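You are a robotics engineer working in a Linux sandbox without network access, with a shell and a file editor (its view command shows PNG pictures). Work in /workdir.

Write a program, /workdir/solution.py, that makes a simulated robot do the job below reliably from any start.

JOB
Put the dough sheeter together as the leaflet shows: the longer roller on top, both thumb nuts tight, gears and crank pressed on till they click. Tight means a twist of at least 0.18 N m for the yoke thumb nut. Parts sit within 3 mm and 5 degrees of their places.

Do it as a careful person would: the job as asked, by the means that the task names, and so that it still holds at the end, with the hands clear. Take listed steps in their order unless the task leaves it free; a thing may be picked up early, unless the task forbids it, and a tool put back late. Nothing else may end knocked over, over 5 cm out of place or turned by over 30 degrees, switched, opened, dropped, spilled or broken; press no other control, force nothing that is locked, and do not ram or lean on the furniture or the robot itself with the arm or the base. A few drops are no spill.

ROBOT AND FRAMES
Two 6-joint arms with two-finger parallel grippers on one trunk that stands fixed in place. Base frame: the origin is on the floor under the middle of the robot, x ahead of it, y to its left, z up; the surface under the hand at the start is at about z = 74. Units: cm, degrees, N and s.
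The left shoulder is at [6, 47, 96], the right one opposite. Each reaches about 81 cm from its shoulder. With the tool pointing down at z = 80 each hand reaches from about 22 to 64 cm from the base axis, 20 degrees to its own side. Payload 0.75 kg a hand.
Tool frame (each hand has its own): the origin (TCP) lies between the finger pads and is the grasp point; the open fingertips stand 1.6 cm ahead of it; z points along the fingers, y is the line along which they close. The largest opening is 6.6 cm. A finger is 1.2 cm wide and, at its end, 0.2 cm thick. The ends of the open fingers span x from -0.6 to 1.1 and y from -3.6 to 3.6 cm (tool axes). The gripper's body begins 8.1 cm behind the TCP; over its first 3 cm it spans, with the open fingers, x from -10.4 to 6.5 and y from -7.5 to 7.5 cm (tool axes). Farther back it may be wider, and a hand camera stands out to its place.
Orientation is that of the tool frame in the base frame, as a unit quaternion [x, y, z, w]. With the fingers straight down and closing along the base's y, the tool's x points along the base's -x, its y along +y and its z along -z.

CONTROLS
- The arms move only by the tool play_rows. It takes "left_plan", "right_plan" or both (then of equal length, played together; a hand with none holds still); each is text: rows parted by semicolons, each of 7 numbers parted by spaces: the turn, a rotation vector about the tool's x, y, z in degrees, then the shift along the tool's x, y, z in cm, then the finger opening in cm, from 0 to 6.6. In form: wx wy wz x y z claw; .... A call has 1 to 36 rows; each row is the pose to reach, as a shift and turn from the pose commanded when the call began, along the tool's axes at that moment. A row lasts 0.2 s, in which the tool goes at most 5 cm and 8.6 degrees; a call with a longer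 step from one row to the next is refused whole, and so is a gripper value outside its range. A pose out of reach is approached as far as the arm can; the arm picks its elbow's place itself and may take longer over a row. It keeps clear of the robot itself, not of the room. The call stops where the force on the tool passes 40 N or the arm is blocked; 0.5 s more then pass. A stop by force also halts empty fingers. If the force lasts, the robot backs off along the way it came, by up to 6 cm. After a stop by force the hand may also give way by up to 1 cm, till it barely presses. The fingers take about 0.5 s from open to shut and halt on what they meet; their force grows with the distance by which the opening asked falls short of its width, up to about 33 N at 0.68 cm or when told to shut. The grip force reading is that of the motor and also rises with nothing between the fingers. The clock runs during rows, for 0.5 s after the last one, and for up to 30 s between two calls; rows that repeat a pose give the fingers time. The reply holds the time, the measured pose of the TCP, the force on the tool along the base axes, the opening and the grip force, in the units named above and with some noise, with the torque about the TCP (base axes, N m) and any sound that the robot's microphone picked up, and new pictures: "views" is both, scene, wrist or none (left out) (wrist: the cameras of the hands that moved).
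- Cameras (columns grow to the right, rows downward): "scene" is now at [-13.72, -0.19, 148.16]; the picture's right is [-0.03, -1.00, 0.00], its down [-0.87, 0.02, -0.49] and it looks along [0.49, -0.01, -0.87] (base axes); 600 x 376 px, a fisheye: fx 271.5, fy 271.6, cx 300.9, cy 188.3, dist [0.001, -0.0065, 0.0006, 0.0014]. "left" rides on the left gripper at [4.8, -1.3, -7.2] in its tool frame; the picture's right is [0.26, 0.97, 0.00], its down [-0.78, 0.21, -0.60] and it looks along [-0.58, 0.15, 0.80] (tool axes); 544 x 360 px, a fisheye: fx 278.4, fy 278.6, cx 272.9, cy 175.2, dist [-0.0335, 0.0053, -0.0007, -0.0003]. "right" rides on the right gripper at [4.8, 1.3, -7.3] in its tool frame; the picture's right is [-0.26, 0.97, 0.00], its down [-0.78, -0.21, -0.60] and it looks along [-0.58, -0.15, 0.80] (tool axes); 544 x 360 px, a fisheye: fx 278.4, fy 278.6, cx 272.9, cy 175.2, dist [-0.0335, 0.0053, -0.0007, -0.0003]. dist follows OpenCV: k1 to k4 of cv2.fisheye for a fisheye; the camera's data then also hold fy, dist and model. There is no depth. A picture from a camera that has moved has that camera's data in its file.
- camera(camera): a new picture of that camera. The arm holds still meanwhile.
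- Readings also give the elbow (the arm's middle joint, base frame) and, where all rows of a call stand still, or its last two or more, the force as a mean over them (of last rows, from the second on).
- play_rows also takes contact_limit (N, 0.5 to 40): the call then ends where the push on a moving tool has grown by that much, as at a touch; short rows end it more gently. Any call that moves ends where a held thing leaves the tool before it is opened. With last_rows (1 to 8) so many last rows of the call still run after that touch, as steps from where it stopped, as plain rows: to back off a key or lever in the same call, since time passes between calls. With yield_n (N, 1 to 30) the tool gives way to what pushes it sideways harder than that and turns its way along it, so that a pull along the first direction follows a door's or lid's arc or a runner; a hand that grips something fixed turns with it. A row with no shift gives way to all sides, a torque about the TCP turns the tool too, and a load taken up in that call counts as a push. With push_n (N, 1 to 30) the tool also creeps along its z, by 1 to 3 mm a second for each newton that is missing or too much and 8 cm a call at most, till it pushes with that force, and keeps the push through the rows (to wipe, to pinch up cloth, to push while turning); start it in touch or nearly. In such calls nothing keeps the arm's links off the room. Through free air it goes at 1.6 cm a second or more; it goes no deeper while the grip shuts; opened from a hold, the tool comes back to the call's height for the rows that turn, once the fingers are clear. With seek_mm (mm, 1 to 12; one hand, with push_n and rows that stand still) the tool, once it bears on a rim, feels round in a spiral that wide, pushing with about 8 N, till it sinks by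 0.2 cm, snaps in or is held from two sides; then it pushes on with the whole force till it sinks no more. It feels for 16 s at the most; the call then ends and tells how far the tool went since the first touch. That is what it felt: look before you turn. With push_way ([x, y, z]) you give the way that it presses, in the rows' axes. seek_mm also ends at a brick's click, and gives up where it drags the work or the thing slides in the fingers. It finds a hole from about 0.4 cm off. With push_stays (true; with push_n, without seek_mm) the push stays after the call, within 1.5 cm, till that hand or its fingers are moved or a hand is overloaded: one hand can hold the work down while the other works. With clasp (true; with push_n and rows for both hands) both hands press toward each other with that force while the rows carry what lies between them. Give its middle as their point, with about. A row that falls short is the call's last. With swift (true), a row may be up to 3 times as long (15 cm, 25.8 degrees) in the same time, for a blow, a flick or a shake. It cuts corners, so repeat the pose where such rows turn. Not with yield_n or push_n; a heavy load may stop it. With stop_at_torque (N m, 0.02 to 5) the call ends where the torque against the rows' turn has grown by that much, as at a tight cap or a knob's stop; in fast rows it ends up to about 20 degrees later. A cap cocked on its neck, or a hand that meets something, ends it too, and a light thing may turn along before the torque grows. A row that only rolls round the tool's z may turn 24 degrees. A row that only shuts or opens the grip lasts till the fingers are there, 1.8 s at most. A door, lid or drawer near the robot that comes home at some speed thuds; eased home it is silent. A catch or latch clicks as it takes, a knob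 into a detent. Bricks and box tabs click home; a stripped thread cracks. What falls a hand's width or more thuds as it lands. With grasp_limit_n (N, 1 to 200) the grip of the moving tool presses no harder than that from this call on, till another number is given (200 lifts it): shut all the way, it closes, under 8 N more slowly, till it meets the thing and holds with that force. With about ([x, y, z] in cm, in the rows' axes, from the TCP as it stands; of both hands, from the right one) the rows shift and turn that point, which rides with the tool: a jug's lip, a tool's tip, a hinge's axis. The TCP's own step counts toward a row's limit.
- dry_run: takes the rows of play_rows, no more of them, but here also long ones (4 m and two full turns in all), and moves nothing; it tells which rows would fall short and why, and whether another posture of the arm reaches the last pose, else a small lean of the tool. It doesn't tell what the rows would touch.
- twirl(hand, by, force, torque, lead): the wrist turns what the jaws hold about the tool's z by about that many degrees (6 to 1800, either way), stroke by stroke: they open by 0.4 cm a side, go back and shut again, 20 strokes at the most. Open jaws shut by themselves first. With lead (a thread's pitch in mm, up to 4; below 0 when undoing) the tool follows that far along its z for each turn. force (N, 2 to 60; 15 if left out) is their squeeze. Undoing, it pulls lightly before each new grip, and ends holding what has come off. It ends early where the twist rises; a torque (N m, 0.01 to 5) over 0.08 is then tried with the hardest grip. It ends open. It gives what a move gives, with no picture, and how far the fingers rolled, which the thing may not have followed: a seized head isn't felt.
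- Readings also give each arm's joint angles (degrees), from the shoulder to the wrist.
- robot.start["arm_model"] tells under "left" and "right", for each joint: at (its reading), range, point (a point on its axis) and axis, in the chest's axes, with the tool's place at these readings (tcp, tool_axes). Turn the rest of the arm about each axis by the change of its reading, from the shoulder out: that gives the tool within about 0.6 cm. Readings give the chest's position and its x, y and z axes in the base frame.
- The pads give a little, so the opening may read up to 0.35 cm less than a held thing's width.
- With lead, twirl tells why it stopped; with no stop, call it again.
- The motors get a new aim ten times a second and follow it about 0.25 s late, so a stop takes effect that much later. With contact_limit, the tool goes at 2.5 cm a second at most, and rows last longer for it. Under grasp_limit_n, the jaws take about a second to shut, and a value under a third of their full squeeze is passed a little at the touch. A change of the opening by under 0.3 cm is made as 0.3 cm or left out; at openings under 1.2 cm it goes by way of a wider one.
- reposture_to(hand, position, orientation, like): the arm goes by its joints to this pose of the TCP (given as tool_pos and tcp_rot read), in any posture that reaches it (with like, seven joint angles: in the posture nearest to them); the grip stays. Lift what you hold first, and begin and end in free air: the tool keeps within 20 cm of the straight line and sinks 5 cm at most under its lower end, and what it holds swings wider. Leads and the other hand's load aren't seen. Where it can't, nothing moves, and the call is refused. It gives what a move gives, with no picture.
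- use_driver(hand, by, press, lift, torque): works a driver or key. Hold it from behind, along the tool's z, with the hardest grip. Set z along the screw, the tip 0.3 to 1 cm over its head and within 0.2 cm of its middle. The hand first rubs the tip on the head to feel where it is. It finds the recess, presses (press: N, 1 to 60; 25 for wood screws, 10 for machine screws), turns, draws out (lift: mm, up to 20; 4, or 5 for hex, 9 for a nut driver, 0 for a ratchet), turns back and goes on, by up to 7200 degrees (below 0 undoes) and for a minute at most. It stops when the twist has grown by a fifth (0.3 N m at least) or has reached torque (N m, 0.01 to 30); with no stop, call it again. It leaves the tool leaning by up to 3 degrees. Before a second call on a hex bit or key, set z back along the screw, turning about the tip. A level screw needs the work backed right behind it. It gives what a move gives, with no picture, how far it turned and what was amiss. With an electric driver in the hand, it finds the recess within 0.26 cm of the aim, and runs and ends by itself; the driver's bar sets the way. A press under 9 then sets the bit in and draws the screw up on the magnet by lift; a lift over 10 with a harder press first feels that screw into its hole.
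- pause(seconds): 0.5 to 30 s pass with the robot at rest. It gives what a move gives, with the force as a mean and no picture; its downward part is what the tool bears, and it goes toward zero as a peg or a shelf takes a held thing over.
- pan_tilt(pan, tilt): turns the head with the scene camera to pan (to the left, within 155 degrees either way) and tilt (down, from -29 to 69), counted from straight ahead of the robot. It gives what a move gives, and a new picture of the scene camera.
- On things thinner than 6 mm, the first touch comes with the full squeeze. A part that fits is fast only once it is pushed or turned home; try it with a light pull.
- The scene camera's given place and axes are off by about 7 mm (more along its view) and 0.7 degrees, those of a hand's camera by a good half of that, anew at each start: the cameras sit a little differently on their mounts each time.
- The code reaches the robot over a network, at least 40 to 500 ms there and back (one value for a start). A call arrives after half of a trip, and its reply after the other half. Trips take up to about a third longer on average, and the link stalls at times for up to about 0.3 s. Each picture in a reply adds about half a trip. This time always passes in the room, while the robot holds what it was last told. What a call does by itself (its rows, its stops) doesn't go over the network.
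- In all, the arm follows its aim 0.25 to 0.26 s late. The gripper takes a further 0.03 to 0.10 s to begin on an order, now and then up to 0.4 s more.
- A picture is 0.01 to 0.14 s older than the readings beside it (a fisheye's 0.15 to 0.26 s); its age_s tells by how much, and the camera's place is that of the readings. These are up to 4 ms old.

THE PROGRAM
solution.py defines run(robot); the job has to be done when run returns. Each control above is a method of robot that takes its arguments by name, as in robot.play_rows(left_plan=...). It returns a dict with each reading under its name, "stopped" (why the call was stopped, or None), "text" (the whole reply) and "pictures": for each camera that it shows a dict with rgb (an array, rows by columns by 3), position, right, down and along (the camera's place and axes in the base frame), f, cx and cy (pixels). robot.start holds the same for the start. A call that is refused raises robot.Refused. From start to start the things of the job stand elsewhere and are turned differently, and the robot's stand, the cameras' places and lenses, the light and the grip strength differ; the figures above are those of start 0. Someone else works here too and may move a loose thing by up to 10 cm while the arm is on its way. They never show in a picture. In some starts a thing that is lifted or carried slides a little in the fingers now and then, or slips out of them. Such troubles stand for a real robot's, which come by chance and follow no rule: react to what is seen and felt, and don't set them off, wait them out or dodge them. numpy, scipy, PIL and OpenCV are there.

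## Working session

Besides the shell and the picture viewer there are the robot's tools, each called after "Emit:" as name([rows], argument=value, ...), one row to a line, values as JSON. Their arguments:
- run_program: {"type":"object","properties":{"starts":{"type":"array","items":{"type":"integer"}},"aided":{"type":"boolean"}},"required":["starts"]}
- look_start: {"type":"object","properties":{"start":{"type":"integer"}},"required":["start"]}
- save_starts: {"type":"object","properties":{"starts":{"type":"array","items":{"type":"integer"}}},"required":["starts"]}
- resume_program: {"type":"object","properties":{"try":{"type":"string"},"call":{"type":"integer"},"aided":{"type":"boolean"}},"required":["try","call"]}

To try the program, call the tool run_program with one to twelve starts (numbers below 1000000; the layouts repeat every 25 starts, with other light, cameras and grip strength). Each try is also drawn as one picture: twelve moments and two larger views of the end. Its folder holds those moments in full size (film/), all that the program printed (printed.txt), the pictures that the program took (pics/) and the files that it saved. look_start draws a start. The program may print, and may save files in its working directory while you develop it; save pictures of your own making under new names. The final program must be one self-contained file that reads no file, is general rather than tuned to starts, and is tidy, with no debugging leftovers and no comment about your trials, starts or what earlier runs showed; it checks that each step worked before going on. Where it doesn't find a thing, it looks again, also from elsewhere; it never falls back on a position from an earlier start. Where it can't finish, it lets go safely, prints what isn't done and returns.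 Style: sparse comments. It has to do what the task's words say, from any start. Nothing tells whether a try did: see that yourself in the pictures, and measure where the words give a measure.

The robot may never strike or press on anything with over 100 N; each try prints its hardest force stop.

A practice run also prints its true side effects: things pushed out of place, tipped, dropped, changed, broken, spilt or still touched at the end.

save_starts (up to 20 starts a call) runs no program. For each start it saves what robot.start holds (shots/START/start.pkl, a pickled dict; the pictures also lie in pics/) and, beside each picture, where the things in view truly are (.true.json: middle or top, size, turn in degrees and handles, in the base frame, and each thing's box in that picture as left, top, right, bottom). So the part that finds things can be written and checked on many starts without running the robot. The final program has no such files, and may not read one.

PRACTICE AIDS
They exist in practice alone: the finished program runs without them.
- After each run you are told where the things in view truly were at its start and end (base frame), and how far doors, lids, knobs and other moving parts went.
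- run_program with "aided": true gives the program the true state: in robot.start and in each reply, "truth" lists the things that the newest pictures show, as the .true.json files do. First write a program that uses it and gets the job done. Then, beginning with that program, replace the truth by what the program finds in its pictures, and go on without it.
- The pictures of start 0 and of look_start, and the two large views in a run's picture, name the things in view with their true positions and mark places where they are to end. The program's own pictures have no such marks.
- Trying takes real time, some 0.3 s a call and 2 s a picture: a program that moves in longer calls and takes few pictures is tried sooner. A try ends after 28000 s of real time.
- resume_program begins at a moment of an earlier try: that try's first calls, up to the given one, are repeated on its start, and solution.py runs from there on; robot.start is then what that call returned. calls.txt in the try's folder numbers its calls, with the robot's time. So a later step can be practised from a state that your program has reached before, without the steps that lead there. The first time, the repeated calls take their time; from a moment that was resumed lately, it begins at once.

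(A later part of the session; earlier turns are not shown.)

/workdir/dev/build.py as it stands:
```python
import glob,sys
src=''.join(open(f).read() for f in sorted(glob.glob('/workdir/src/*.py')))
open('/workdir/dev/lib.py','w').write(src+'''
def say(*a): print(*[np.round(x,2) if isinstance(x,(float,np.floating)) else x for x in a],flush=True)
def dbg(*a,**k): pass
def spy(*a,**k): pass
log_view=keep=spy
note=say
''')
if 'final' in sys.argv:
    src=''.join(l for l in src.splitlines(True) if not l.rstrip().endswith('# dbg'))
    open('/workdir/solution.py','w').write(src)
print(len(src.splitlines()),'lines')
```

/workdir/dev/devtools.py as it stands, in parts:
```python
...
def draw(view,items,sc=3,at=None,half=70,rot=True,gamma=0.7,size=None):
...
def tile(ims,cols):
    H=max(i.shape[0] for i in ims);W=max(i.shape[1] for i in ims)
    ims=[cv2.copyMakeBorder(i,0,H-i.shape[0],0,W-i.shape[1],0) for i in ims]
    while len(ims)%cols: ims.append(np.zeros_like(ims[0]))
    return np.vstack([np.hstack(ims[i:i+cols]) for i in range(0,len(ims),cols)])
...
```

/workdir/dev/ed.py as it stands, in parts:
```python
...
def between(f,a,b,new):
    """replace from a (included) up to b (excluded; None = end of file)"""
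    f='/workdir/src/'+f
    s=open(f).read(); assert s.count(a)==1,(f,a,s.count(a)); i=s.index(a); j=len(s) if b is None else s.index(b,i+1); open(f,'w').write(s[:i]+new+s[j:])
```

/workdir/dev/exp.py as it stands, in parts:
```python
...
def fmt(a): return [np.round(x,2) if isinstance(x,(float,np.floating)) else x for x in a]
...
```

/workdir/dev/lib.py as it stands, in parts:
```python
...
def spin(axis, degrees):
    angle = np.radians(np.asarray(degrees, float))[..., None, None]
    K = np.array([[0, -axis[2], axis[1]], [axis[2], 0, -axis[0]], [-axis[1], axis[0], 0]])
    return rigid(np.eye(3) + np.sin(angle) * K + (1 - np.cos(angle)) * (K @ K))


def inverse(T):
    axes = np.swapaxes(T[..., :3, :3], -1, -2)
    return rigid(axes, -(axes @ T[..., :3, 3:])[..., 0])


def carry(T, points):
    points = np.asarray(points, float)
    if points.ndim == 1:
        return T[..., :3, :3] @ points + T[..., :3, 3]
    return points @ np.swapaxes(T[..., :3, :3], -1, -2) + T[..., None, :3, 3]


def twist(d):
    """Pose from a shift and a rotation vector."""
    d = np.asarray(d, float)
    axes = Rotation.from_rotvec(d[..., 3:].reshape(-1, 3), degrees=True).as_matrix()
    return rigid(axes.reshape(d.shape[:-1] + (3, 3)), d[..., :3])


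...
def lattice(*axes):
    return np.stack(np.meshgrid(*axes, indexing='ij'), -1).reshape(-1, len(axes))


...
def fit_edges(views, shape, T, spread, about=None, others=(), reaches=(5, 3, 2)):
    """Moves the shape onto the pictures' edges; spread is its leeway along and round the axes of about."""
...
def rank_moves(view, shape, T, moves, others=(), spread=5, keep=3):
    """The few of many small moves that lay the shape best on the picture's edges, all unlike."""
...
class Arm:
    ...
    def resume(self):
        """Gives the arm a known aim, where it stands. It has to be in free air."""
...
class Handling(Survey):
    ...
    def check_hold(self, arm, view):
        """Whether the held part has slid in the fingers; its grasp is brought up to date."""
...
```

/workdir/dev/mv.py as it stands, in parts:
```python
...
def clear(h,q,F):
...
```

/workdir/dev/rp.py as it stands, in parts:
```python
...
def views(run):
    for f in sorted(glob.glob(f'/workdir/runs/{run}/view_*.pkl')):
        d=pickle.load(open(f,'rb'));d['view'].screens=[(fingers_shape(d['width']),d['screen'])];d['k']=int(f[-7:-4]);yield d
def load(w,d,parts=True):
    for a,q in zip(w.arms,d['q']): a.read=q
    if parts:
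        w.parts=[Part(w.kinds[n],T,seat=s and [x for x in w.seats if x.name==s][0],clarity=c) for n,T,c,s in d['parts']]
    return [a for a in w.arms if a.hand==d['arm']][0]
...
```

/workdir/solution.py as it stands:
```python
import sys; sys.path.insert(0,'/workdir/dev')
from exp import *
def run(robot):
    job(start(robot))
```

```bash
cd /workdir && cat src/30_sight.py && cat dev/rp.py && cat dev/h2.py
```

```text
# ---------------------------------------------------------------- pictures and edges

class View:
    """A fisheye picture, its camera's pose and the shapes that stand in front of it."""

    def __init__(self, picture, pose=None, screens=()):
        self.rgb = picture['rgb']
        self.size = np.array(self.rgb.shape[1::-1])
        self.focal, self.middle = np.array([picture['f'], picture['fy']]), np.array([picture['cx'], picture['cy']])
        self.dist = picture['dist']
        given = rigid(np.column_stack([picture[k] for k in ('right', 'down', 'along')]), picture['position'])
        self.pose = twist(untwist(given)) if pose is None else pose
        self.screens = list(screens)
        self.cache = {}

    def copy(self, pose, rgb):
        other = copy.copy(self)
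        other.pose, other.rgb, other.screens, other.cache = pose, rgb, [], {}
        return other

    @property
    def eye(self):
        return self.pose[:3, 3]

    def stretch(self, angle):
        return 1 + angle ** 2 * np.polyval(self.dist[::-1], angle ** 2)

    def pixels(self, points):
        p = (points - self.eye) @ self.pose[:3, :3]
        off = np.hypot(p[..., 0], p[..., 1]) + 1e-9
        angle = np.arctan2(off, p[..., 2])
        return self.middle + self.focal * p[..., :2] * (angle * self.stretch(np.minimum(angle, 1.3)) / off)[..., None]

    def rays(self, pixels):
        p = (np.asarray(pixels, float) - self.middle) / self.focal
        angle = off = norm(p, axis=-1, keepdims=True) + 1e-9
        for _ in range(5):
            angle = off / self.stretch(angle)
        return np.concatenate([p * np.sin(angle) / off, np.cos(angle)], -1) @ self.pose[:3, :3].T

    def on_level(self, pixels, z):
        rays = self.rays(pixels)
        return self.eye + rays * (z - self.eye[2]) / np.minimum(rays[..., 2:], -1e-3)

    def inside(self, pixels, border=3):
        return (((pixels > border) & (pixels < self.size - 1 - border)).all(-1)
                & (norm(pixels - self.middle, axis=-1) < self.focal[0] - border))

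    def lookup(self, image, pixels):
        u, v = np.moveaxis(np.clip(np.round(pixels), 0, self.size - 1).astype(int), -1, 0)
        return image[v, u]

    def hidden(self, points, others=(), grow=0.06):
        hidden = np.zeros(len(points), bool)
        for shape, T in self.screens + list(others):
            back = inverse(T)
            hidden[~hidden] = shape.hides(carry(back, self.eye), carry(back, points[~hidden]), grow)
        return hidden

    def gradients(self):
        if 'gradients' not in self.cache:
            tone = 255 * (self.rgb.astype(np.float32) / 255) ** 0.75
            tone = cv2.GaussianBlur(tone, (0, 0), 0.8)
            self.cache['gradients'] = [cv2.Sobel(tone, -1, *order, scale=1 / 8) for order in ((1, 0), (0, 1))]
        return self.cache['gradients']

    def edge_maps(self, spread):
        """How much of an edge there is near each pixel, for twelve directions of its normal."""
        if spread not in self.cache:
            gx, gy = self.gradients()
            xx, yy, xy = (gx * gx).sum(2), (gy * gy).sum(2), (gx * gy).sum(2)
            maps = []
            for t in np.arange(12) * np.pi / 12:
                c, s = float(np.cos(t)), float(np.sin(t))
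                aligned = (c * c * xx + s * s * yy + 2 * c * s * xy) / (xx + yy + 1e-6)
                edge = cv2.dilate((xx + yy) / (xx + yy + 15) * cv2.pow(aligned, 8), np.ones((spread, spread)))
                maps.append((255 * cv2.GaussianBlur(edge, (0, 0), 0.4 * spread)).astype(np.uint8))
            self.cache[spread] = np.array(maps)
        return self.cache[spread]

    def edges(self, shape, T, others=()):
        """The shape's edge samples in view: points, pixels, normals, pixels per cm of shift, weights."""
        i = shape.visible(carry(inverse(T), self.eye))
        points = carry(T, shape.points[i])
        shown = self.inside(self.pixels(points))
        shown[shown] = ~self.hidden(points[shown], others)
        i, points = i[shown], points[shown]
        pixels = self.pixels(points)
        rate = np.stack([self.pixels(points + 1e-3 * axis) - pixels for axis in np.eye(3)], 2) * 1e3
        along = np.einsum('nij,nj->ni', rate, shape.along[i] @ T[:3, :3].T)
        normals = unit(along[:, ::-1] * [1, -1])
        weights = np.minimum(1, norm(along, axis=1) * shape.length[i] / 3)
        return points, pixels, normals, np.einsum('ni,nij->nj', normals, rate), weights

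    def edges_across(self, pixels, normals, reach):
        """Offsets and strengths of the four best edges along each normal."""
        steps = np.arange(-reach - 1, reach + 1.1, 0.5)
        tangents = normals[:, ::-1] * [1, -1]
        across = along = 0
        for aside in (-1.2, 0, 1.2):
            at = ((pixels + aside * tangents)[:, None] + steps[:, None] * normals[:, None]).astype(np.float32)
            gx, gy = (cv2.remap(g, at, None, cv2.INTER_CUBIC) / 3 for g in self.gradients())
            across = across + gx * normals[:, 0, None, None] + gy * normals[:, 1, None, None]
            along = along + gx * tangents[:, 0, None, None] + gy * tangents[:, 1, None, None]
        across, along = (across ** 2).sum(2), (along ** 2).sum(2)
        size = np.sqrt(across)
        a, b, c = size[:, :-2], size[:, 1:-1], size[:, 2:]
        strength = across / (across + 8) * (across / (across + along + 1e-6)) ** 3
        strength = np.where((b > a) & (b >= c), strength[:, 1:-1], 0)
        offsets = steps[1:-1] + 0.25 * np.clip((a - c) / (a - 2 * b + c - 1e-9), -1, 1)
        best = np.argsort(-strength * np.exp(-0.5 * (offsets / reach) ** 2), axis=1)[:, :4]
        return np.take_along_axis(offsets, best, 1), np.take_along_axis(strength, best, 1)


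@dataclass
class Fit:
    pose: np.ndarray
    information: np.ndarray
    quality: float
    support: float


def fit_edges(views, shape, T, spread, about=None, others=(), reaches=(5, 3, 2)):
    """Moves the shape onto the pictures' edges; spread is its leeway along and round the axes of about."""
    about = T @ shift(shape.centre) if about is None else about
    local, spread = inverse(about) @ T, np.maximum(spread, 1e-3)
    moved = np.zeros(6)
    for reach in reaches:
        found = []
        for view in views:
            points, pixels, normals, rate, weights = view.edges(shape, about @ twist(moved) @ local, others)
            if len(points):
                rate = rate @ about[:3, :3]
                levers = carry(inverse(about), points) - moved[:3]
                found.append((np.c_[rate, np.radians(np.cross(levers, rate))], weights,
                              *view.edges_across(pixels, normals, reach + 1)))
        if not found:
            return Fit(T, np.zeros((6, 6)), 0, 0)
        A, weights, offsets, strengths = map(np.concatenate, zip(*found))

        def pull(step, width):
            share = strengths * np.exp(-0.5 * ((offsets - (A @ step)[:, None]) / width) ** 2)
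            total = share.sum(1)
            return (share * offsets).sum(1) / (total + 1e-9), weights * total / (total + 0.25)

        step = np.zeros(6)
        for width in np.geomspace(0.6 * reach, max(0.7, 0.25 * reach), 8):
            wanted, trust = pull(step, width)
            weighted = A.T * (0.3 * trust / width ** 2)
            information = weighted @ A
            step = np.linalg.solve(information + np.diag(spread ** -2), weighted @ wanted - moved / spread ** 2)
        moved = untwist(shift(moved[:3]) @ twist(step) @ twist(np.r_[0, 0, 0, moved[3:]]))
    support = pull(step, 1.0)[1].sum()
    return Fit(twist(untwist(about @ twist(moved) @ local)), information, support / (weights.sum() + 1), support)


def rank_moves(view, shape, T, moves, others=(), spread=5, keep=3):
    """The few of many small moves that lay the shape best on the picture's edges, all unlike."""
    points, _, normals, _, weights = view.edges(shape, T, others)
    some = np.flatnonzero(weights > 0.3)
    some = some[::max(1, len(some) // 200)]
    if not len(some):
        return [T]
    way = np.round(np.arctan2(normals[some, 1], normals[some, 0]) / np.pi * 12).astype(int) % 12
    scores = []
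    for batch in np.array_split(moves, len(moves) // 500 + 1):
        u, v = np.clip(view.pixels(carry(batch, points[some])).round(), 0, view.size - 1).astype(int).T
        scores.append(view.edge_maps(spread)[way[:, None], v, u].mean(0))
    scores = np.concatenate(scores)
    marks = view.pixels(carry(moves, points[some[::max(1, len(some) // 10)]]))
    best = []
    for _ in range(keep):
        i = scores.argmax()
        best.append(moves[i] @ T)
        scores[norm(marks - marks[i], axis=2).mean(1) < 1.5 * spread] = -1
    return best
from exp import *
import glob
def views(run):
    for f in sorted(glob.glob(f'/workdir/runs/{run}/view_*.pkl')):
        d=pickle.load(open(f,'rb'));d['view'].screens=[(fingers_shape(d['width']),d['screen'])];d['k']=int(f[-7:-4]);yield d
def load(w,d,parts=True):
    for a,q in zip(w.arms,d['q']): a.read=q
    if parts:
        w.parts=[Part(w.kinds[n],T,seat=s and [x for x in w.seats if x.name==s][0],clarity=c) for n,T,c,s in d['parts']]
    return [a for a in w.arms if a.hand==d['arm']][0]
def show(g,tag):
    return [(p.kind.name[:6],*map(float,x)) for p,*x in getattr(g,'judged',[])[:3]]
from rp import *
for run,ck,name,at in (('032_start4','s7','top bearing',(64,-2)),('032_start8','s9','yoke',(61,-2)),('035_start24','s9','yoke',(54,7)),('035_start23','s7','top bearing',(64,-1)),('030_start3','s1','bottom bearing',(60,9)),('035_start0','s14','crank',(57,-8)),('034_start14','s2','yoke',(64,5)),('034_start18','s1','crank',(64,-12)),('034_start18','s1','top bearing',(61,3)),('032_start21','s4','middle bearing',(55,-15)),('032_start17','s9','yoke',(23,-13)),('035_start11','s7','yoke',(24,4)),('032_start1','s2','yoke',(67,-14)),('035_start13','s4','middle bearing',(60,12))):
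    w=resume(f'{run}/ck_{ck}.pkl',None);c=w.loose(w.kinds[name])
    p=min(c,key=lambda p:norm(p.centre[:2]-at))
    t=time.time();pl=Planner(w,p);print(run,name,p.centre,round(pl.ease(p.centre),3),end=' ')
    w.go=w.sweep=lambda *a:None
    print(w.shove(p),round(time.time()-t))
```

```bash
cd /workdir && cat src/50_room.py && cat dev/devtools.py
```

```text
# ---------------------------------------------------------------- keeping clear

TABLE = 74.0
CLUTTER = 4.6


@dataclass
class Bulk:
    """A box, or a cylinder along its z."""
    pose: np.ndarray
    half: np.ndarray
    round: bool = False

    def at(self, T):
        return Bulk(T @ self.pose, self.half, self.round)


def crate(xs, ys, zs):
    ends = np.array([xs, ys, zs], float)
    return Bulk(shift(ends.mean(1)), np.abs(ends[:, 1] - ends[:, 0]) / 2)


def rod(radius, a, b):
    a, b = np.asarray(a, float), np.asarray(b, float)
    along = unit(b - a)
    across = unit(np.cross(along, X if abs(along[0]) < 0.9 else Y))
    return Bulk(rigid(np.column_stack([across, np.cross(along, across), along]), (a + b) / 2),
                np.array([radius, 1e3, norm(b - a) / 2]), True)


def frame_bulk():
    bulk = [crate((-6, 6), (-10, 10), (0, 1.7)), crate((-4, -3.2), (-6.6, 6.6), (0, 4.3)),
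            crate((0, 7.05), (-6.6, 6.6), (-0.4, 0)).at(shift([3.2, 0, 8.9]) @ spin(Y, -14))]
    for s in SIDES:
        ys = (s * 6.6, s * 8.2)
        bulk += [crate((-4, 4), ys, (0, SLOT_FLOOR))] + [crate((t * 1.25, t * 4), ys, (0, POST_TOP)) for t in SIDES]
        bulk += [rod(0.3, (x, s * CHEEK, 14), (x, s * CHEEK, top)) for x, top in ((-STUD, STUD_TOP), (STUD, 15.8))]
    return bulk


def leaflet_bulk():
    return [crate((-0.4, 10), (-21.3, 21.3), (-0.5, 30)).at(BOARD)]


def skin(corners, step):
    """Points on the faces of a solid, given by its corners as block() orders them."""
    c = np.reshape(corners, (2, 2, 2, 3))
    counts = [int(norm(np.diff(c, axis=k), axis=-1).max() / step) + 2 for k in range(3)]
    t = lattice(*[np.linspace(0, 1, n) for n in counts])
    t = t[((t == 0) | (t == 1)).any(1)]
    u, v, w = (np.c_[1 - t[:, k], t[:, k]] for k in range(3))
    return np.einsum('ni,nj,nk,ijkc->nc', u, v, w, c)


class Body:
    """Small balls on the hand and on what it holds, in tool axes, grouped for a quick first test."""

    def __init__(self, opening, held=None):
        balls = [(skin(block(*size), 1.0), 0.45) for size in (
            ((-1.9, 1.9), (-7.5, 7.5), (-10.2, -7.4)), ((4.3, 6.4), (-2.1, 2.1), (-9, -7.3)),
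            ((1.9, 4.3), (-1.3, 1.3), (-8.9, -8.2)), ((-10.6, -5.8), (-2.2, 2.2), (-14, -9)),
            ((-5.8, 2.4), (-2, 2), (-14, -10)), ((-3.3, 2.6), (-3.8, 3.8), (-17.5, -12.5)),
            ((-2.8, 2.9), (opening / 2 + 0.8, opening / 2 + 2.7), (-7.4, -4.2)),
            ((-2.8, 2.9), (-opening / 2 - 2.7, -opening / 2 - 0.8), (-7.4, -4.2)))]
        for side in SIDES:
            blade = finger_solids(opening, side)[0].reshape(3, 4, 3)
            for levels, step, radius in ((blade[:2], 0.4, 0.03), (blade[1:], 0.7, 0.2)):
                balls.append((skin(np.stack(levels, 1), step), radius))
        if held is not None:
            balls.append((held, 0.1))
        balls = np.vstack([np.c_[points, np.full(len(points), radius)] for points, radius in balls])
        groups = [balls]
        while len(groups) < 96:
            group = groups.pop(int(np.argmax([len(g) * np.ptp(g[:, :3], axis=0).max() for g in groups])))
            order = group[:, np.ptp(group[:, :3], axis=0).argmax()].argsort()
            groups += np.array_split(group[order], 2)
        most = max(map(len, groups))
        self.balls = np.array([np.resize(g, (most, 4)) for g in groups])
        self.centres = self.balls[..., :3].mean(1)
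        self.radii = (norm(self.balls[..., :3] - self.centres[:, None], axis=2) + self.balls[..., 3]).max(1)


@functools.lru_cache(maxsize=None)
def hand_body(opening):
    return Body(opening)


class Obstacles:
    def __init__(self, bulk):
        self.back = inverse(np.array([b.pose for b in bulk]))
        self.half = np.array([b.half for b in bulk])
        self.round = np.array([b.round for b in bulk])

    def distance(self, points, which):
        """From points (n, m, 3) to the n bulks named by which."""
        p = np.abs(carry(self.back[which], points))
        p[..., 0] = np.where(self.round[which, None], np.hypot(p[..., 0], p[..., 1]), p[..., 0])
        p -= self.half[which, None]
        return norm(np.maximum(p, 0), axis=-1) + np.minimum(p.max(-1), 0)

    def nearest(self, points):
        """From each point to the nearest bulk."""
        flat, every = points.reshape(1, -1, 3), np.arange(len(self.half))
        chunks = np.array_split(flat, flat.shape[1] * len(every) // 200000 + 1, axis=1)
        return np.concatenate([self.distance(chunk, every).min(0) for chunk in chunks]).reshape(points.shape[:-1])

    def hides(self, eye, points, grow):
        """Whether the box round any bulk, grown a little, lies between the eye and each point."""
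        start = carry(self.back, eye)[:, None]
        half = np.where(self.round[:, None], self.half[:, [0, 0, 2]], self.half)[:, None] + grow
        rate = 1 / (carry(self.back, points) - start + 1e-9)
        a, b = (-half - start) * rate, (half - start) * rate
        return (np.minimum(a, b).max(-1, initial=0) < np.maximum(a, b).min(-1, initial=1)).any(0)

    def hand_gap(self, body, tools, enough):
        gaps = np.full(len(tools), float(enough))
        for first in range(0, len(tools), 32):
            T = tools[first:first + 32]
            every = np.arange(len(self.half))
            near = every[self.distance(carry(T, -6 * Z)[None], every).min(1) < 24 + enough]
            centres = carry(T, body.centres).reshape(1, -1, 3)
            rough = self.distance(centres, near).reshape(len(near), len(T), len(body.radii)) - body.radii
            sure = (rough + 2 * body.radii).min((0, 2), initial=enough)
            which, k, group = np.nonzero(rough < sure[:, None])
            balls = body.balls[group]
            fine = self.distance(carry(T[k], balls[..., :3]), near[which]) - balls[..., 3]
            np.minimum.at(gaps, first + k, fine.min(1))
        return gaps

    def gap(self, chain, body, q, enough=3.0):
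        """The least distance of hand, wrist and forearm to anything, for each posture."""
        _, _, elbow, *_, tool = chain.links(np.reshape(q, (-1, 6)))
        spine = carry(elbow, np.linspace(0, FOREARM, 9)[:, None] * Z)
        return np.minimum(self.nearest(spine).min(1) - 4.2, self.hand_gap(body, tool, enough))


def arm_bulk(arm):
    _, upper, elbow, wrist, *_, tool = arm.chain.links(arm.q)
    return [rod(5, upper[:3, 3], elbow[:3, 3]), rod(5, elbow[:3, 3], carry(wrist, np.zeros(3))),
            crate((-11, 7), (-8, 8), (-25, 3)).at(tool)]


def joint_line(a, b):
    return np.linspace(a, b, int((np.abs(b - a) / [1.5, 1.5, 2, 4, 4, 7]).max()) + 2)


def find_route(chain, body, load, obstacles, start, goal, margin, rng):
    """Joint angles from start to goal through free air, with the gap at each."""
    ends, tools = obstacles.gap(chain, body, [start, goal], margin + 2), chain.tool([start, goal])
    heaviest = max(LIFT_LIMIT, shoulder_torque(start, load) + 0.1)
    if ends[1] < 0:
        raise Setback('there is no room for the hand')

    def needed(q):
        away = norm((chain.tool(q)[:, None] - tools)[..., :3, 3], axis=2)
        return np.minimum(margin, (ends - 0.15 + 0.25 * np.maximum(0, away - 1)).min(1))

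    def leg(a, b):
        path = joint_line(a, b)
        if b[1] < a[1] - 0.5 and shoulder_torque(path, load).max() > heaviest:
            return None
        least = needed(path)
        if (obstacles.gap(chain, body, path[::4], margin) < least[::4]).any():
            return None
        gaps = obstacles.gap(chain, body, path, margin + 2)
        return (path, gaps) if (gaps >= least).all() else None

    def waypoints(wide):
        """Postures above the straight way, and others that draw back from its ends."""
        q = start + np.clip(rng.uniform(-0.25, 1.25, (40, 1)), 0, 1) * (goal - start)
        lift = wide * (rng.uniform(0, 25, (40, 1)) * Z + rng.normal(0, 5, (40, 3)))
        q = np.where(rng.random((40, 1)) < 0.5, chain.joints(shift(lift) @ chain.tool(q)),
                     q + wide * (rng.normal(0, 12, (40, 6)) - 20 * np.eye(6)[1]))
        up, back = rng.uniform(0, 14, (2, 12, 2, 1))
        q = np.vstack([q, *chain.joints(shift(up * Z + rng.normal(0, 3 * wide, (12, 2, 3))) @ tools @ shift(-0.7 * back * Z))])
        q = q[slack(q) > 0]
        return q[obstacles.gap(chain, body, q, margin) >= margin] if len(q) else q

    for wide in (0, 0.3, 0.6, 1, 1, 1.5, 1.5, 1, 2):
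        nodes, legs = np.vstack([start, goal, *(waypoints(wide) if wide else ())]), {}
        cost = travel(nodes[:, None], nodes[None]) + 0.3
        for _ in range(40):
            ahead = cost[:, 1].copy()
            ahead[1] = 0
            for _ in range(4):
                ahead = np.minimum(ahead, (cost + ahead).min(1))
            if not np.isfinite(ahead[0]):
                break
            stops = [0]
            while stops[-1] != 1:
                stops.append(int((cost[stops[-1]] + ahead).argmin()))
            for pair in zip(stops, stops[1:]):
                if pair not in legs:
                    legs[pair] = leg(*nodes[list(pair)])
                if legs[pair] is None:
                    cost[pair] = np.inf
                    cost[pair[0]] *= 1.15
                    cost[:, pair[1]] *= 1.15
                    break
            else:
                return [np.concatenate(part) for part in zip(*(legs[pair] for pair in zip(stops, stops[1:])))]
    raise Setback('there is no free way for the arm')
"""Development helpers: logging proxy, checkpoints, drawing."""
import pickle,os,sys,time,json
from lib import *
import lib
np.set_printoptions(suppress=True,precision=2,linewidth=200)
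def which(): return int(os.getcwd().split('start')[-1].split('_')[0])
class Proxy:
    """Counts calls and logs replies."""
    t=0
    def __init__(s,robot,n=0):
        s.robot=robot;s.start=robot.start;s.Refused=robot.Refused;s.n=n;s.verbose=False;s.truth={}
    def __getattr__(s,name):
        if name.startswith('__'): raise AttributeError(name)
        f=getattr(s.robot,name)
        def g(**k):
            s.n+=1;r=f(**k);s.t=r.get('t',s.t)
            with open('replies.txt','a') as o: o.write(f'--- {s.n} {name} { {a:(b if len(str(b))<150 else str(b)[:60]+" ... "+str(b)[-80:]) for a,b in k.items()} }\n{r.get("text")}\n')
            return r
        return g
    def __getstate__(s): return dict(n=s.n,verbose=s.verbose)
    def __setstate__(s,d): s.__dict__.update(d)
def save(w,name):
    pickle.dump(w,open(f'ck_{name}.pkl','wb'))
    lib.say(f'== checkpoint {name} after call {w.robot.n}')
def restore(path,robot):
    w=pickle.load(open(path,'rb'));p=w.robot
    if robot is not None: p.robot=robot;p.start=robot.start;p.Refused=robot.Refused
    return w
def draw(view,items,sc=3,at=None,half=70,rot=True,gamma=0.7,size=None):
    im=(255*(view.rgb[...,::-1]/255.)**gamma).astype(np.uint8)
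    if at is not None:
        c=view.pixels(np.asarray(at,float));sc=(size or 420)/(2*half);o=c-half;W=H=size or 420
    else: o=np.zeros(2);W,H=int(view.size[0]*sc),int(view.size[1]*sc)
    im=cv2.warpAffine(im,np.array([[sc,0,-o[0]*sc],[0,sc,-o[1]*sc]]),(W,H),flags=cv2.INTER_CUBIC)
    for it in items:
        sh,T=it[:2];col=it[2] if len(it)>2 else (255,0,255)
        for u in (view.edges(sh,T,it[3] if len(it)>3 else ())[1]-o)*sc: cv2.circle(im,(int(u[0]*8),int(u[1]*8)),7,col,-1,cv2.LINE_AA,3)
    return im[::-1,::-1].copy() if rot else im
def tile(ims,cols):
    H=max(i.shape[0] for i in ims);W=max(i.shape[1] for i in ims)
    ims=[cv2.copyMakeBorder(i,0,H-i.shape[0],0,W-i.shape[1],0) for i in ims]
    while len(ims)%cols: ims.append(np.zeros_like(ims[0]))
    return np.vstack([np.hstack(ims[i:i+cols]) for i in range(0,len(ims),cols)])
def truth(s):
    return pickle.load(open('/workdir/tmp/layouts.pkl','rb'))[s%25][1]
def pick_truth(s,name): return [shift([*x['centre'][:2],74])@spin(Z,x['yaw']) for x in truth(s) if name in x['name']]
NAMES={'brass bottom bearing':'bottom bearing','white middle bearing':'middle bearing','black top bearing':'top bearing','lower sheeter roller':'lower roller','upper sheeter roller':'upper roller','green sheeter yoke':'yoke','yoke thumb nut':'thumb nut','white sheeter gear':'white gear','red sheeter gear':'red gear','sheeter crank':'crank','roller rest':'roller rest'}
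def true_parts(things,K):
    out=[];rest=[t for t in things if t['name']=='roller rest']
    for t in things:
        if t['name'] not in NAMES: continue
        k=K[NAMES[t['name']]];c=np.array(t['centre']);B=shift([*c[:2],74])@spin(Z,t['yaw'])
        if 'roller' in k.name and 'rest' not in k.name:
            T=shift(c)@spin(Z,wrapped(t['yaw'],180))@spin(X,90)@shift(-k.shape.centre)
        elif k.name=='roller rest': T=B@spin(Z,90)
        elif k.name=='white gear': T=B@spin(Z,18)
        else: T=B@k.rests[0]
        out.append(Part(k,T))
    if not rest:
        r=[p for p in out if p.kind.name.endswith('roller')]
        if len(r)==2: out.append(Part(K['roller rest'],shift([*(r[0].pose[:2,3]+r[1].pose[:2,3])/2,74])@rigid(r[0].pose[:3,:3])@spin(X,-90)))
    return out
```

```bash
cd /workdir && cat dev/ed.py && cat > /tmp/e1.py <<'E'
import sys; sys.path.insert(0,'/workdir/dev')
from ed import *
between('80_handle.py',"        moves = tips @ twist(lattice(np.arange(-0.8","        slid = loose.quality",'''        moves = tips @ twist(lattice(np.arange(-0.8, 0.81, 0.1), [0], np.arange(-0.3, 1.01, 0.1), [0], np.arange(-42, 43, 6), [0])) @ inverse(tips)
        fits = []
        for guess in tips @ spin(Y, np.array([0, 60, -60, 120, -120, 180])) @ inverse(tips) @ expected:
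            fits += [fit_edges([view], shape, T, [0.15, 0.04, 0.15, 1, 5, 1], tips, others, (4, 3, 2))
                     for T in [guess] + rank_moves(view, shape, guess, moves, others)]
            loose = max(fits, key=lambda fit: fit.quality)
            if max(firm.quality, loose.quality) > 0.45:
                break
''')
E
sed -n '1,5p' /dev/null; python /tmp/e1.py; sed -n '/def check_hold/,/def let_go/p' src/80_handle.py
```

```text
def sub(f,a,b):
    f='/workdir/src/'+f if not f.startswith('/') else f
    s=open(f).read(); assert s.count(a)==1,(f,a[:60],s.count(a)); open(f,'w').write(s.replace(a,b))
def between(f,a,b,new):
    """replace from a (included) up to b (excluded; None = end of file)"""
    f='/workdir/src/'+f
    s=open(f).read(); assert s.count(a)==1,(f,a,s.count(a)); i=s.index(a); j=len(s) if b is None else s.index(b,i+1); open(f,'w').write(s[:i]+new+s[j:])
    def check_hold(self, arm, view):
        """Whether the held part has slid in the fingers; its grasp is brought up to date."""
        part, tips = self.held[arm], arm.tool @ shift(TIP)
        shape, expected, others = part.kind.shape, arm.tool @ part.grasp, self.scenery()
        log_view(self, view, arm, None, 'hold')  # dbg
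        if arm.width < 0.15:
            raise Setback(f'the {part.kind.name} is not in the fingers')
        firm = fit_edges([view], shape, expected, [0.05, 0.03, 0.02, 0.3, 0.3, 0.6], tips, others, (4, 3, 2))
        moves = tips @ twist(lattice(np.arange(-0.8, 0.81, 0.1), [0], np.arange(-0.3, 1.01, 0.1), [0], np.arange(-42, 43, 6), [0])) @ inverse(tips)
        fits = []
        for guess in tips @ spin(Y, np.array([0, 60, -60, 120, -120, 180])) @ inverse(tips) @ expected:
            fits += [fit_edges([view], shape, T, [0.15, 0.04, 0.15, 1, 5, 1], tips, others, (4, 3, 2))
                     for T in [guess] + rank_moves(view, shape, guess, moves, others)]
            loose = max(fits, key=lambda fit: fit.quality)
            if max(firm.quality, loose.quality) > 0.45:
                break
        slid = loose.quality > 1.2 * firm.quality
        for _ in range(3 * slid):
            loose = max(loose, fit_edges([view], shape, loose.pose, [0.3, 0.04, 0.3, 2, 5, 2], tips, others, (7, 4, 3, 2)),
                        key=lambda fit: fit.quality)
        say('  hold', 'SLID' if slid else '', untwist(inverse(tips) @ firm.pose @ inverse(expected) @ tips), 'q', firm.quality, '| loose', untwist(inverse(tips) @ loose.pose @ inverse(expected) @ tips), loose.quality)  # dbg
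        part.pose = (loose if slid else firm).pose
        part.grasp = inverse(arm.tool) @ part.pose
        dbg('hold', view, [(shape, part.pose)], carry(tips, np.zeros(3)), 120)  # dbg
        return slid

    def let_go(self, arm, opening):
```

```bash
cd /workdir && python dev/build.py && cat > dev/hh1.py <<'E'
from rp import *
import sys,os
out=[];lib.say=lambda *a:out.append(a)
Q={}
for run in sys.argv[1:]:
    if not os.path.exists(f'/workdir/runs/{run}/ck_s0.pkl'): continue
    w=resume(f'{run}/ck_s0.pkl',None)
    for d in views(run):
        if d['tag']!='hold' or not d['held']: continue
        arm=load(w,d);p=w.parts[d['held'][0]];p.grasp=d['held'][1];w.held={arm:p};arm.reply[f'{arm.hand}_width']=d['width']
        out.clear()
        try: w.check_hold(arm,d['view'])
        except Setback as e: continue
        a=out[-1];Q.setdefault(p.kind.name,[]).append(round(max(a[4],a[7]),2))
        if a[1] or a[4]<0.47: print(run,d['k'],p.kind.name,*fmt(a[1:2]+a[4:]))
for k,v in Q.items(): print(k,np.percentile(v,[0,5,25,50]))
E
cd dev && (python hh1.py $(cd ../runs; ls -d 035_start{0,6,9,10,11,12}) > ../tmp/a.txt 2>&1 & python hh1.py $(cd ../runs; ls -d 035_start{13,15,19,20,23,24} 034_start*) > ../tmp/b.txt 2>&1; wait); cat ../tmp/a.txt ../tmp/b.txt | cut -c1-170
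```

```text
2649 lines
035_start0 111 crank SLID 0.29 | loose [ 0.1   0.03  0.13 -5.09 -2.73  5.22] 0.73
035_start6 96 red gear SLID 0.3 | loose [ -0.71  -0.04  -0.19   1.06 -70.02   2.62] 0.45
035_start6 97 red gear SLID 0.26 | loose [ -0.7   -0.04  -0.05   1.33 -70.46   0.58] 0.43
035_start6 98 red gear SLID 0.33 | loose [ -0.69  -0.02  -0.09   0.7  -71.65  -0.57] 0.46
035_start6 99 red gear SLID 0.28 | loose [ -0.69  -0.    -0.12  -0.1  -73.81   0.38] 0.44
035_start6 100 red gear SLID 0.27 | loose [ -0.74  -0.03  -0.05   1.17 -75.65  -0.28] 0.46
035_start6 101 red gear SLID 0.28 | loose [ -0.76  -0.04   0.03  -0.51 -74.45   2.85] 0.44
bottom bearing [0.6  0.6  0.63 0.65]
lower roller [0.66 0.67 0.68 0.7 ]
middle bearing [0.54 0.54 0.57 0.6 ]
upper roller [0.69 0.69 0.7  0.71]
top bearing [0.63 0.65 0.68 0.7 ]
yoke [0.61 0.62 0.69 0.7 ]
thumb nut [0.61 0.67 0.69 0.7 ]
white gear [0.64 0.64 0.64 0.65]
red gear [0.43 0.44 0.46 0.65]
crank [0.66 0.66 0.67 0.71]
034_start1 50 middle bearing SLID 0.26 | loose [ -0.47   0.02   1.16  -0.35 -11.57   0.26] 0.44
034_start1 51 middle bearing SLID 0.39 | loose [-1.12 -0.01  0.5   0.51 26.67  0.01] 0.61
034_start1 58 upper roller SLID 0.46 | loose [-0.12  0.    0.31  0.04  0.46  0.05] 0.7
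035_start15 30 bottom bearing SLID 0.46 | loose [ 0.36 -0.02 -0.03  0.1   6.81  0.12] 0.58
035_start19 51 lower roller SLID 0.36 | loose [ 0.3   0.    0.17 -0.03 -0.17  0.19] 0.69
035_start20 40 middle bearing SLID 0.4 | loose [-0.07 -0.01  0.35 -0.23 -3.26  0.02] 0.57
035_start20 56 top bearing SLID 0.56 | loose [ 0.02  0.    0.34 -0.19  0.87  0.24] 0.68
035_start23 57 lower roller SLID 0.51 | loose [ 0.05 -0.01 -0.1   0.07 -5.51  1.64] 0.65
bottom bearing [0.57 0.58 0.61 0.65]
lower roller [0.59 0.63 0.68 0.69]
middle bearing [0.44 0.49 0.54 0.58]
upper roller [0.65 0.66 0.68 0.69]
top bearing [0.58 0.63 0.66 0.69]
yoke [0.65 0.65 0.68 0.7 ]
thumb nut [0.56 0.6  0.66 0.7 ]
white gear [0.61 0.62 0.64 0.65]
red gear [0.63 0.64 0.65 0.66]
crank [0.65 0.67 0.68 0.69]
```

```bash
cd /workdir/dev && cat > hh2.py <<'E'
from rp import *
run='035_start6';w=resume(f'{run}/ck_s0.pkl',None);ims=[]
lib.say=lambda *a:None
for d in views(run):
    if d['k'] not in (95,96,98): continue
    arm=load(w,d);p=w.parts[d['held'][0]];p.grasp=d['held'][1];w.held={arm:p};arm.reply[f'{arm.hand}_width']=d['width']
    w.check_hold(arm,d['view'])
    ims.append(draw(d['view'],[(p.kind.shape,p.pose)],at=carry(arm.tool,TIP),half=90,size=400))
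cv2.imwrite('../tmp/a.png',tile(ims,3))
E
python hh2.py
```

```text
(no output)
```

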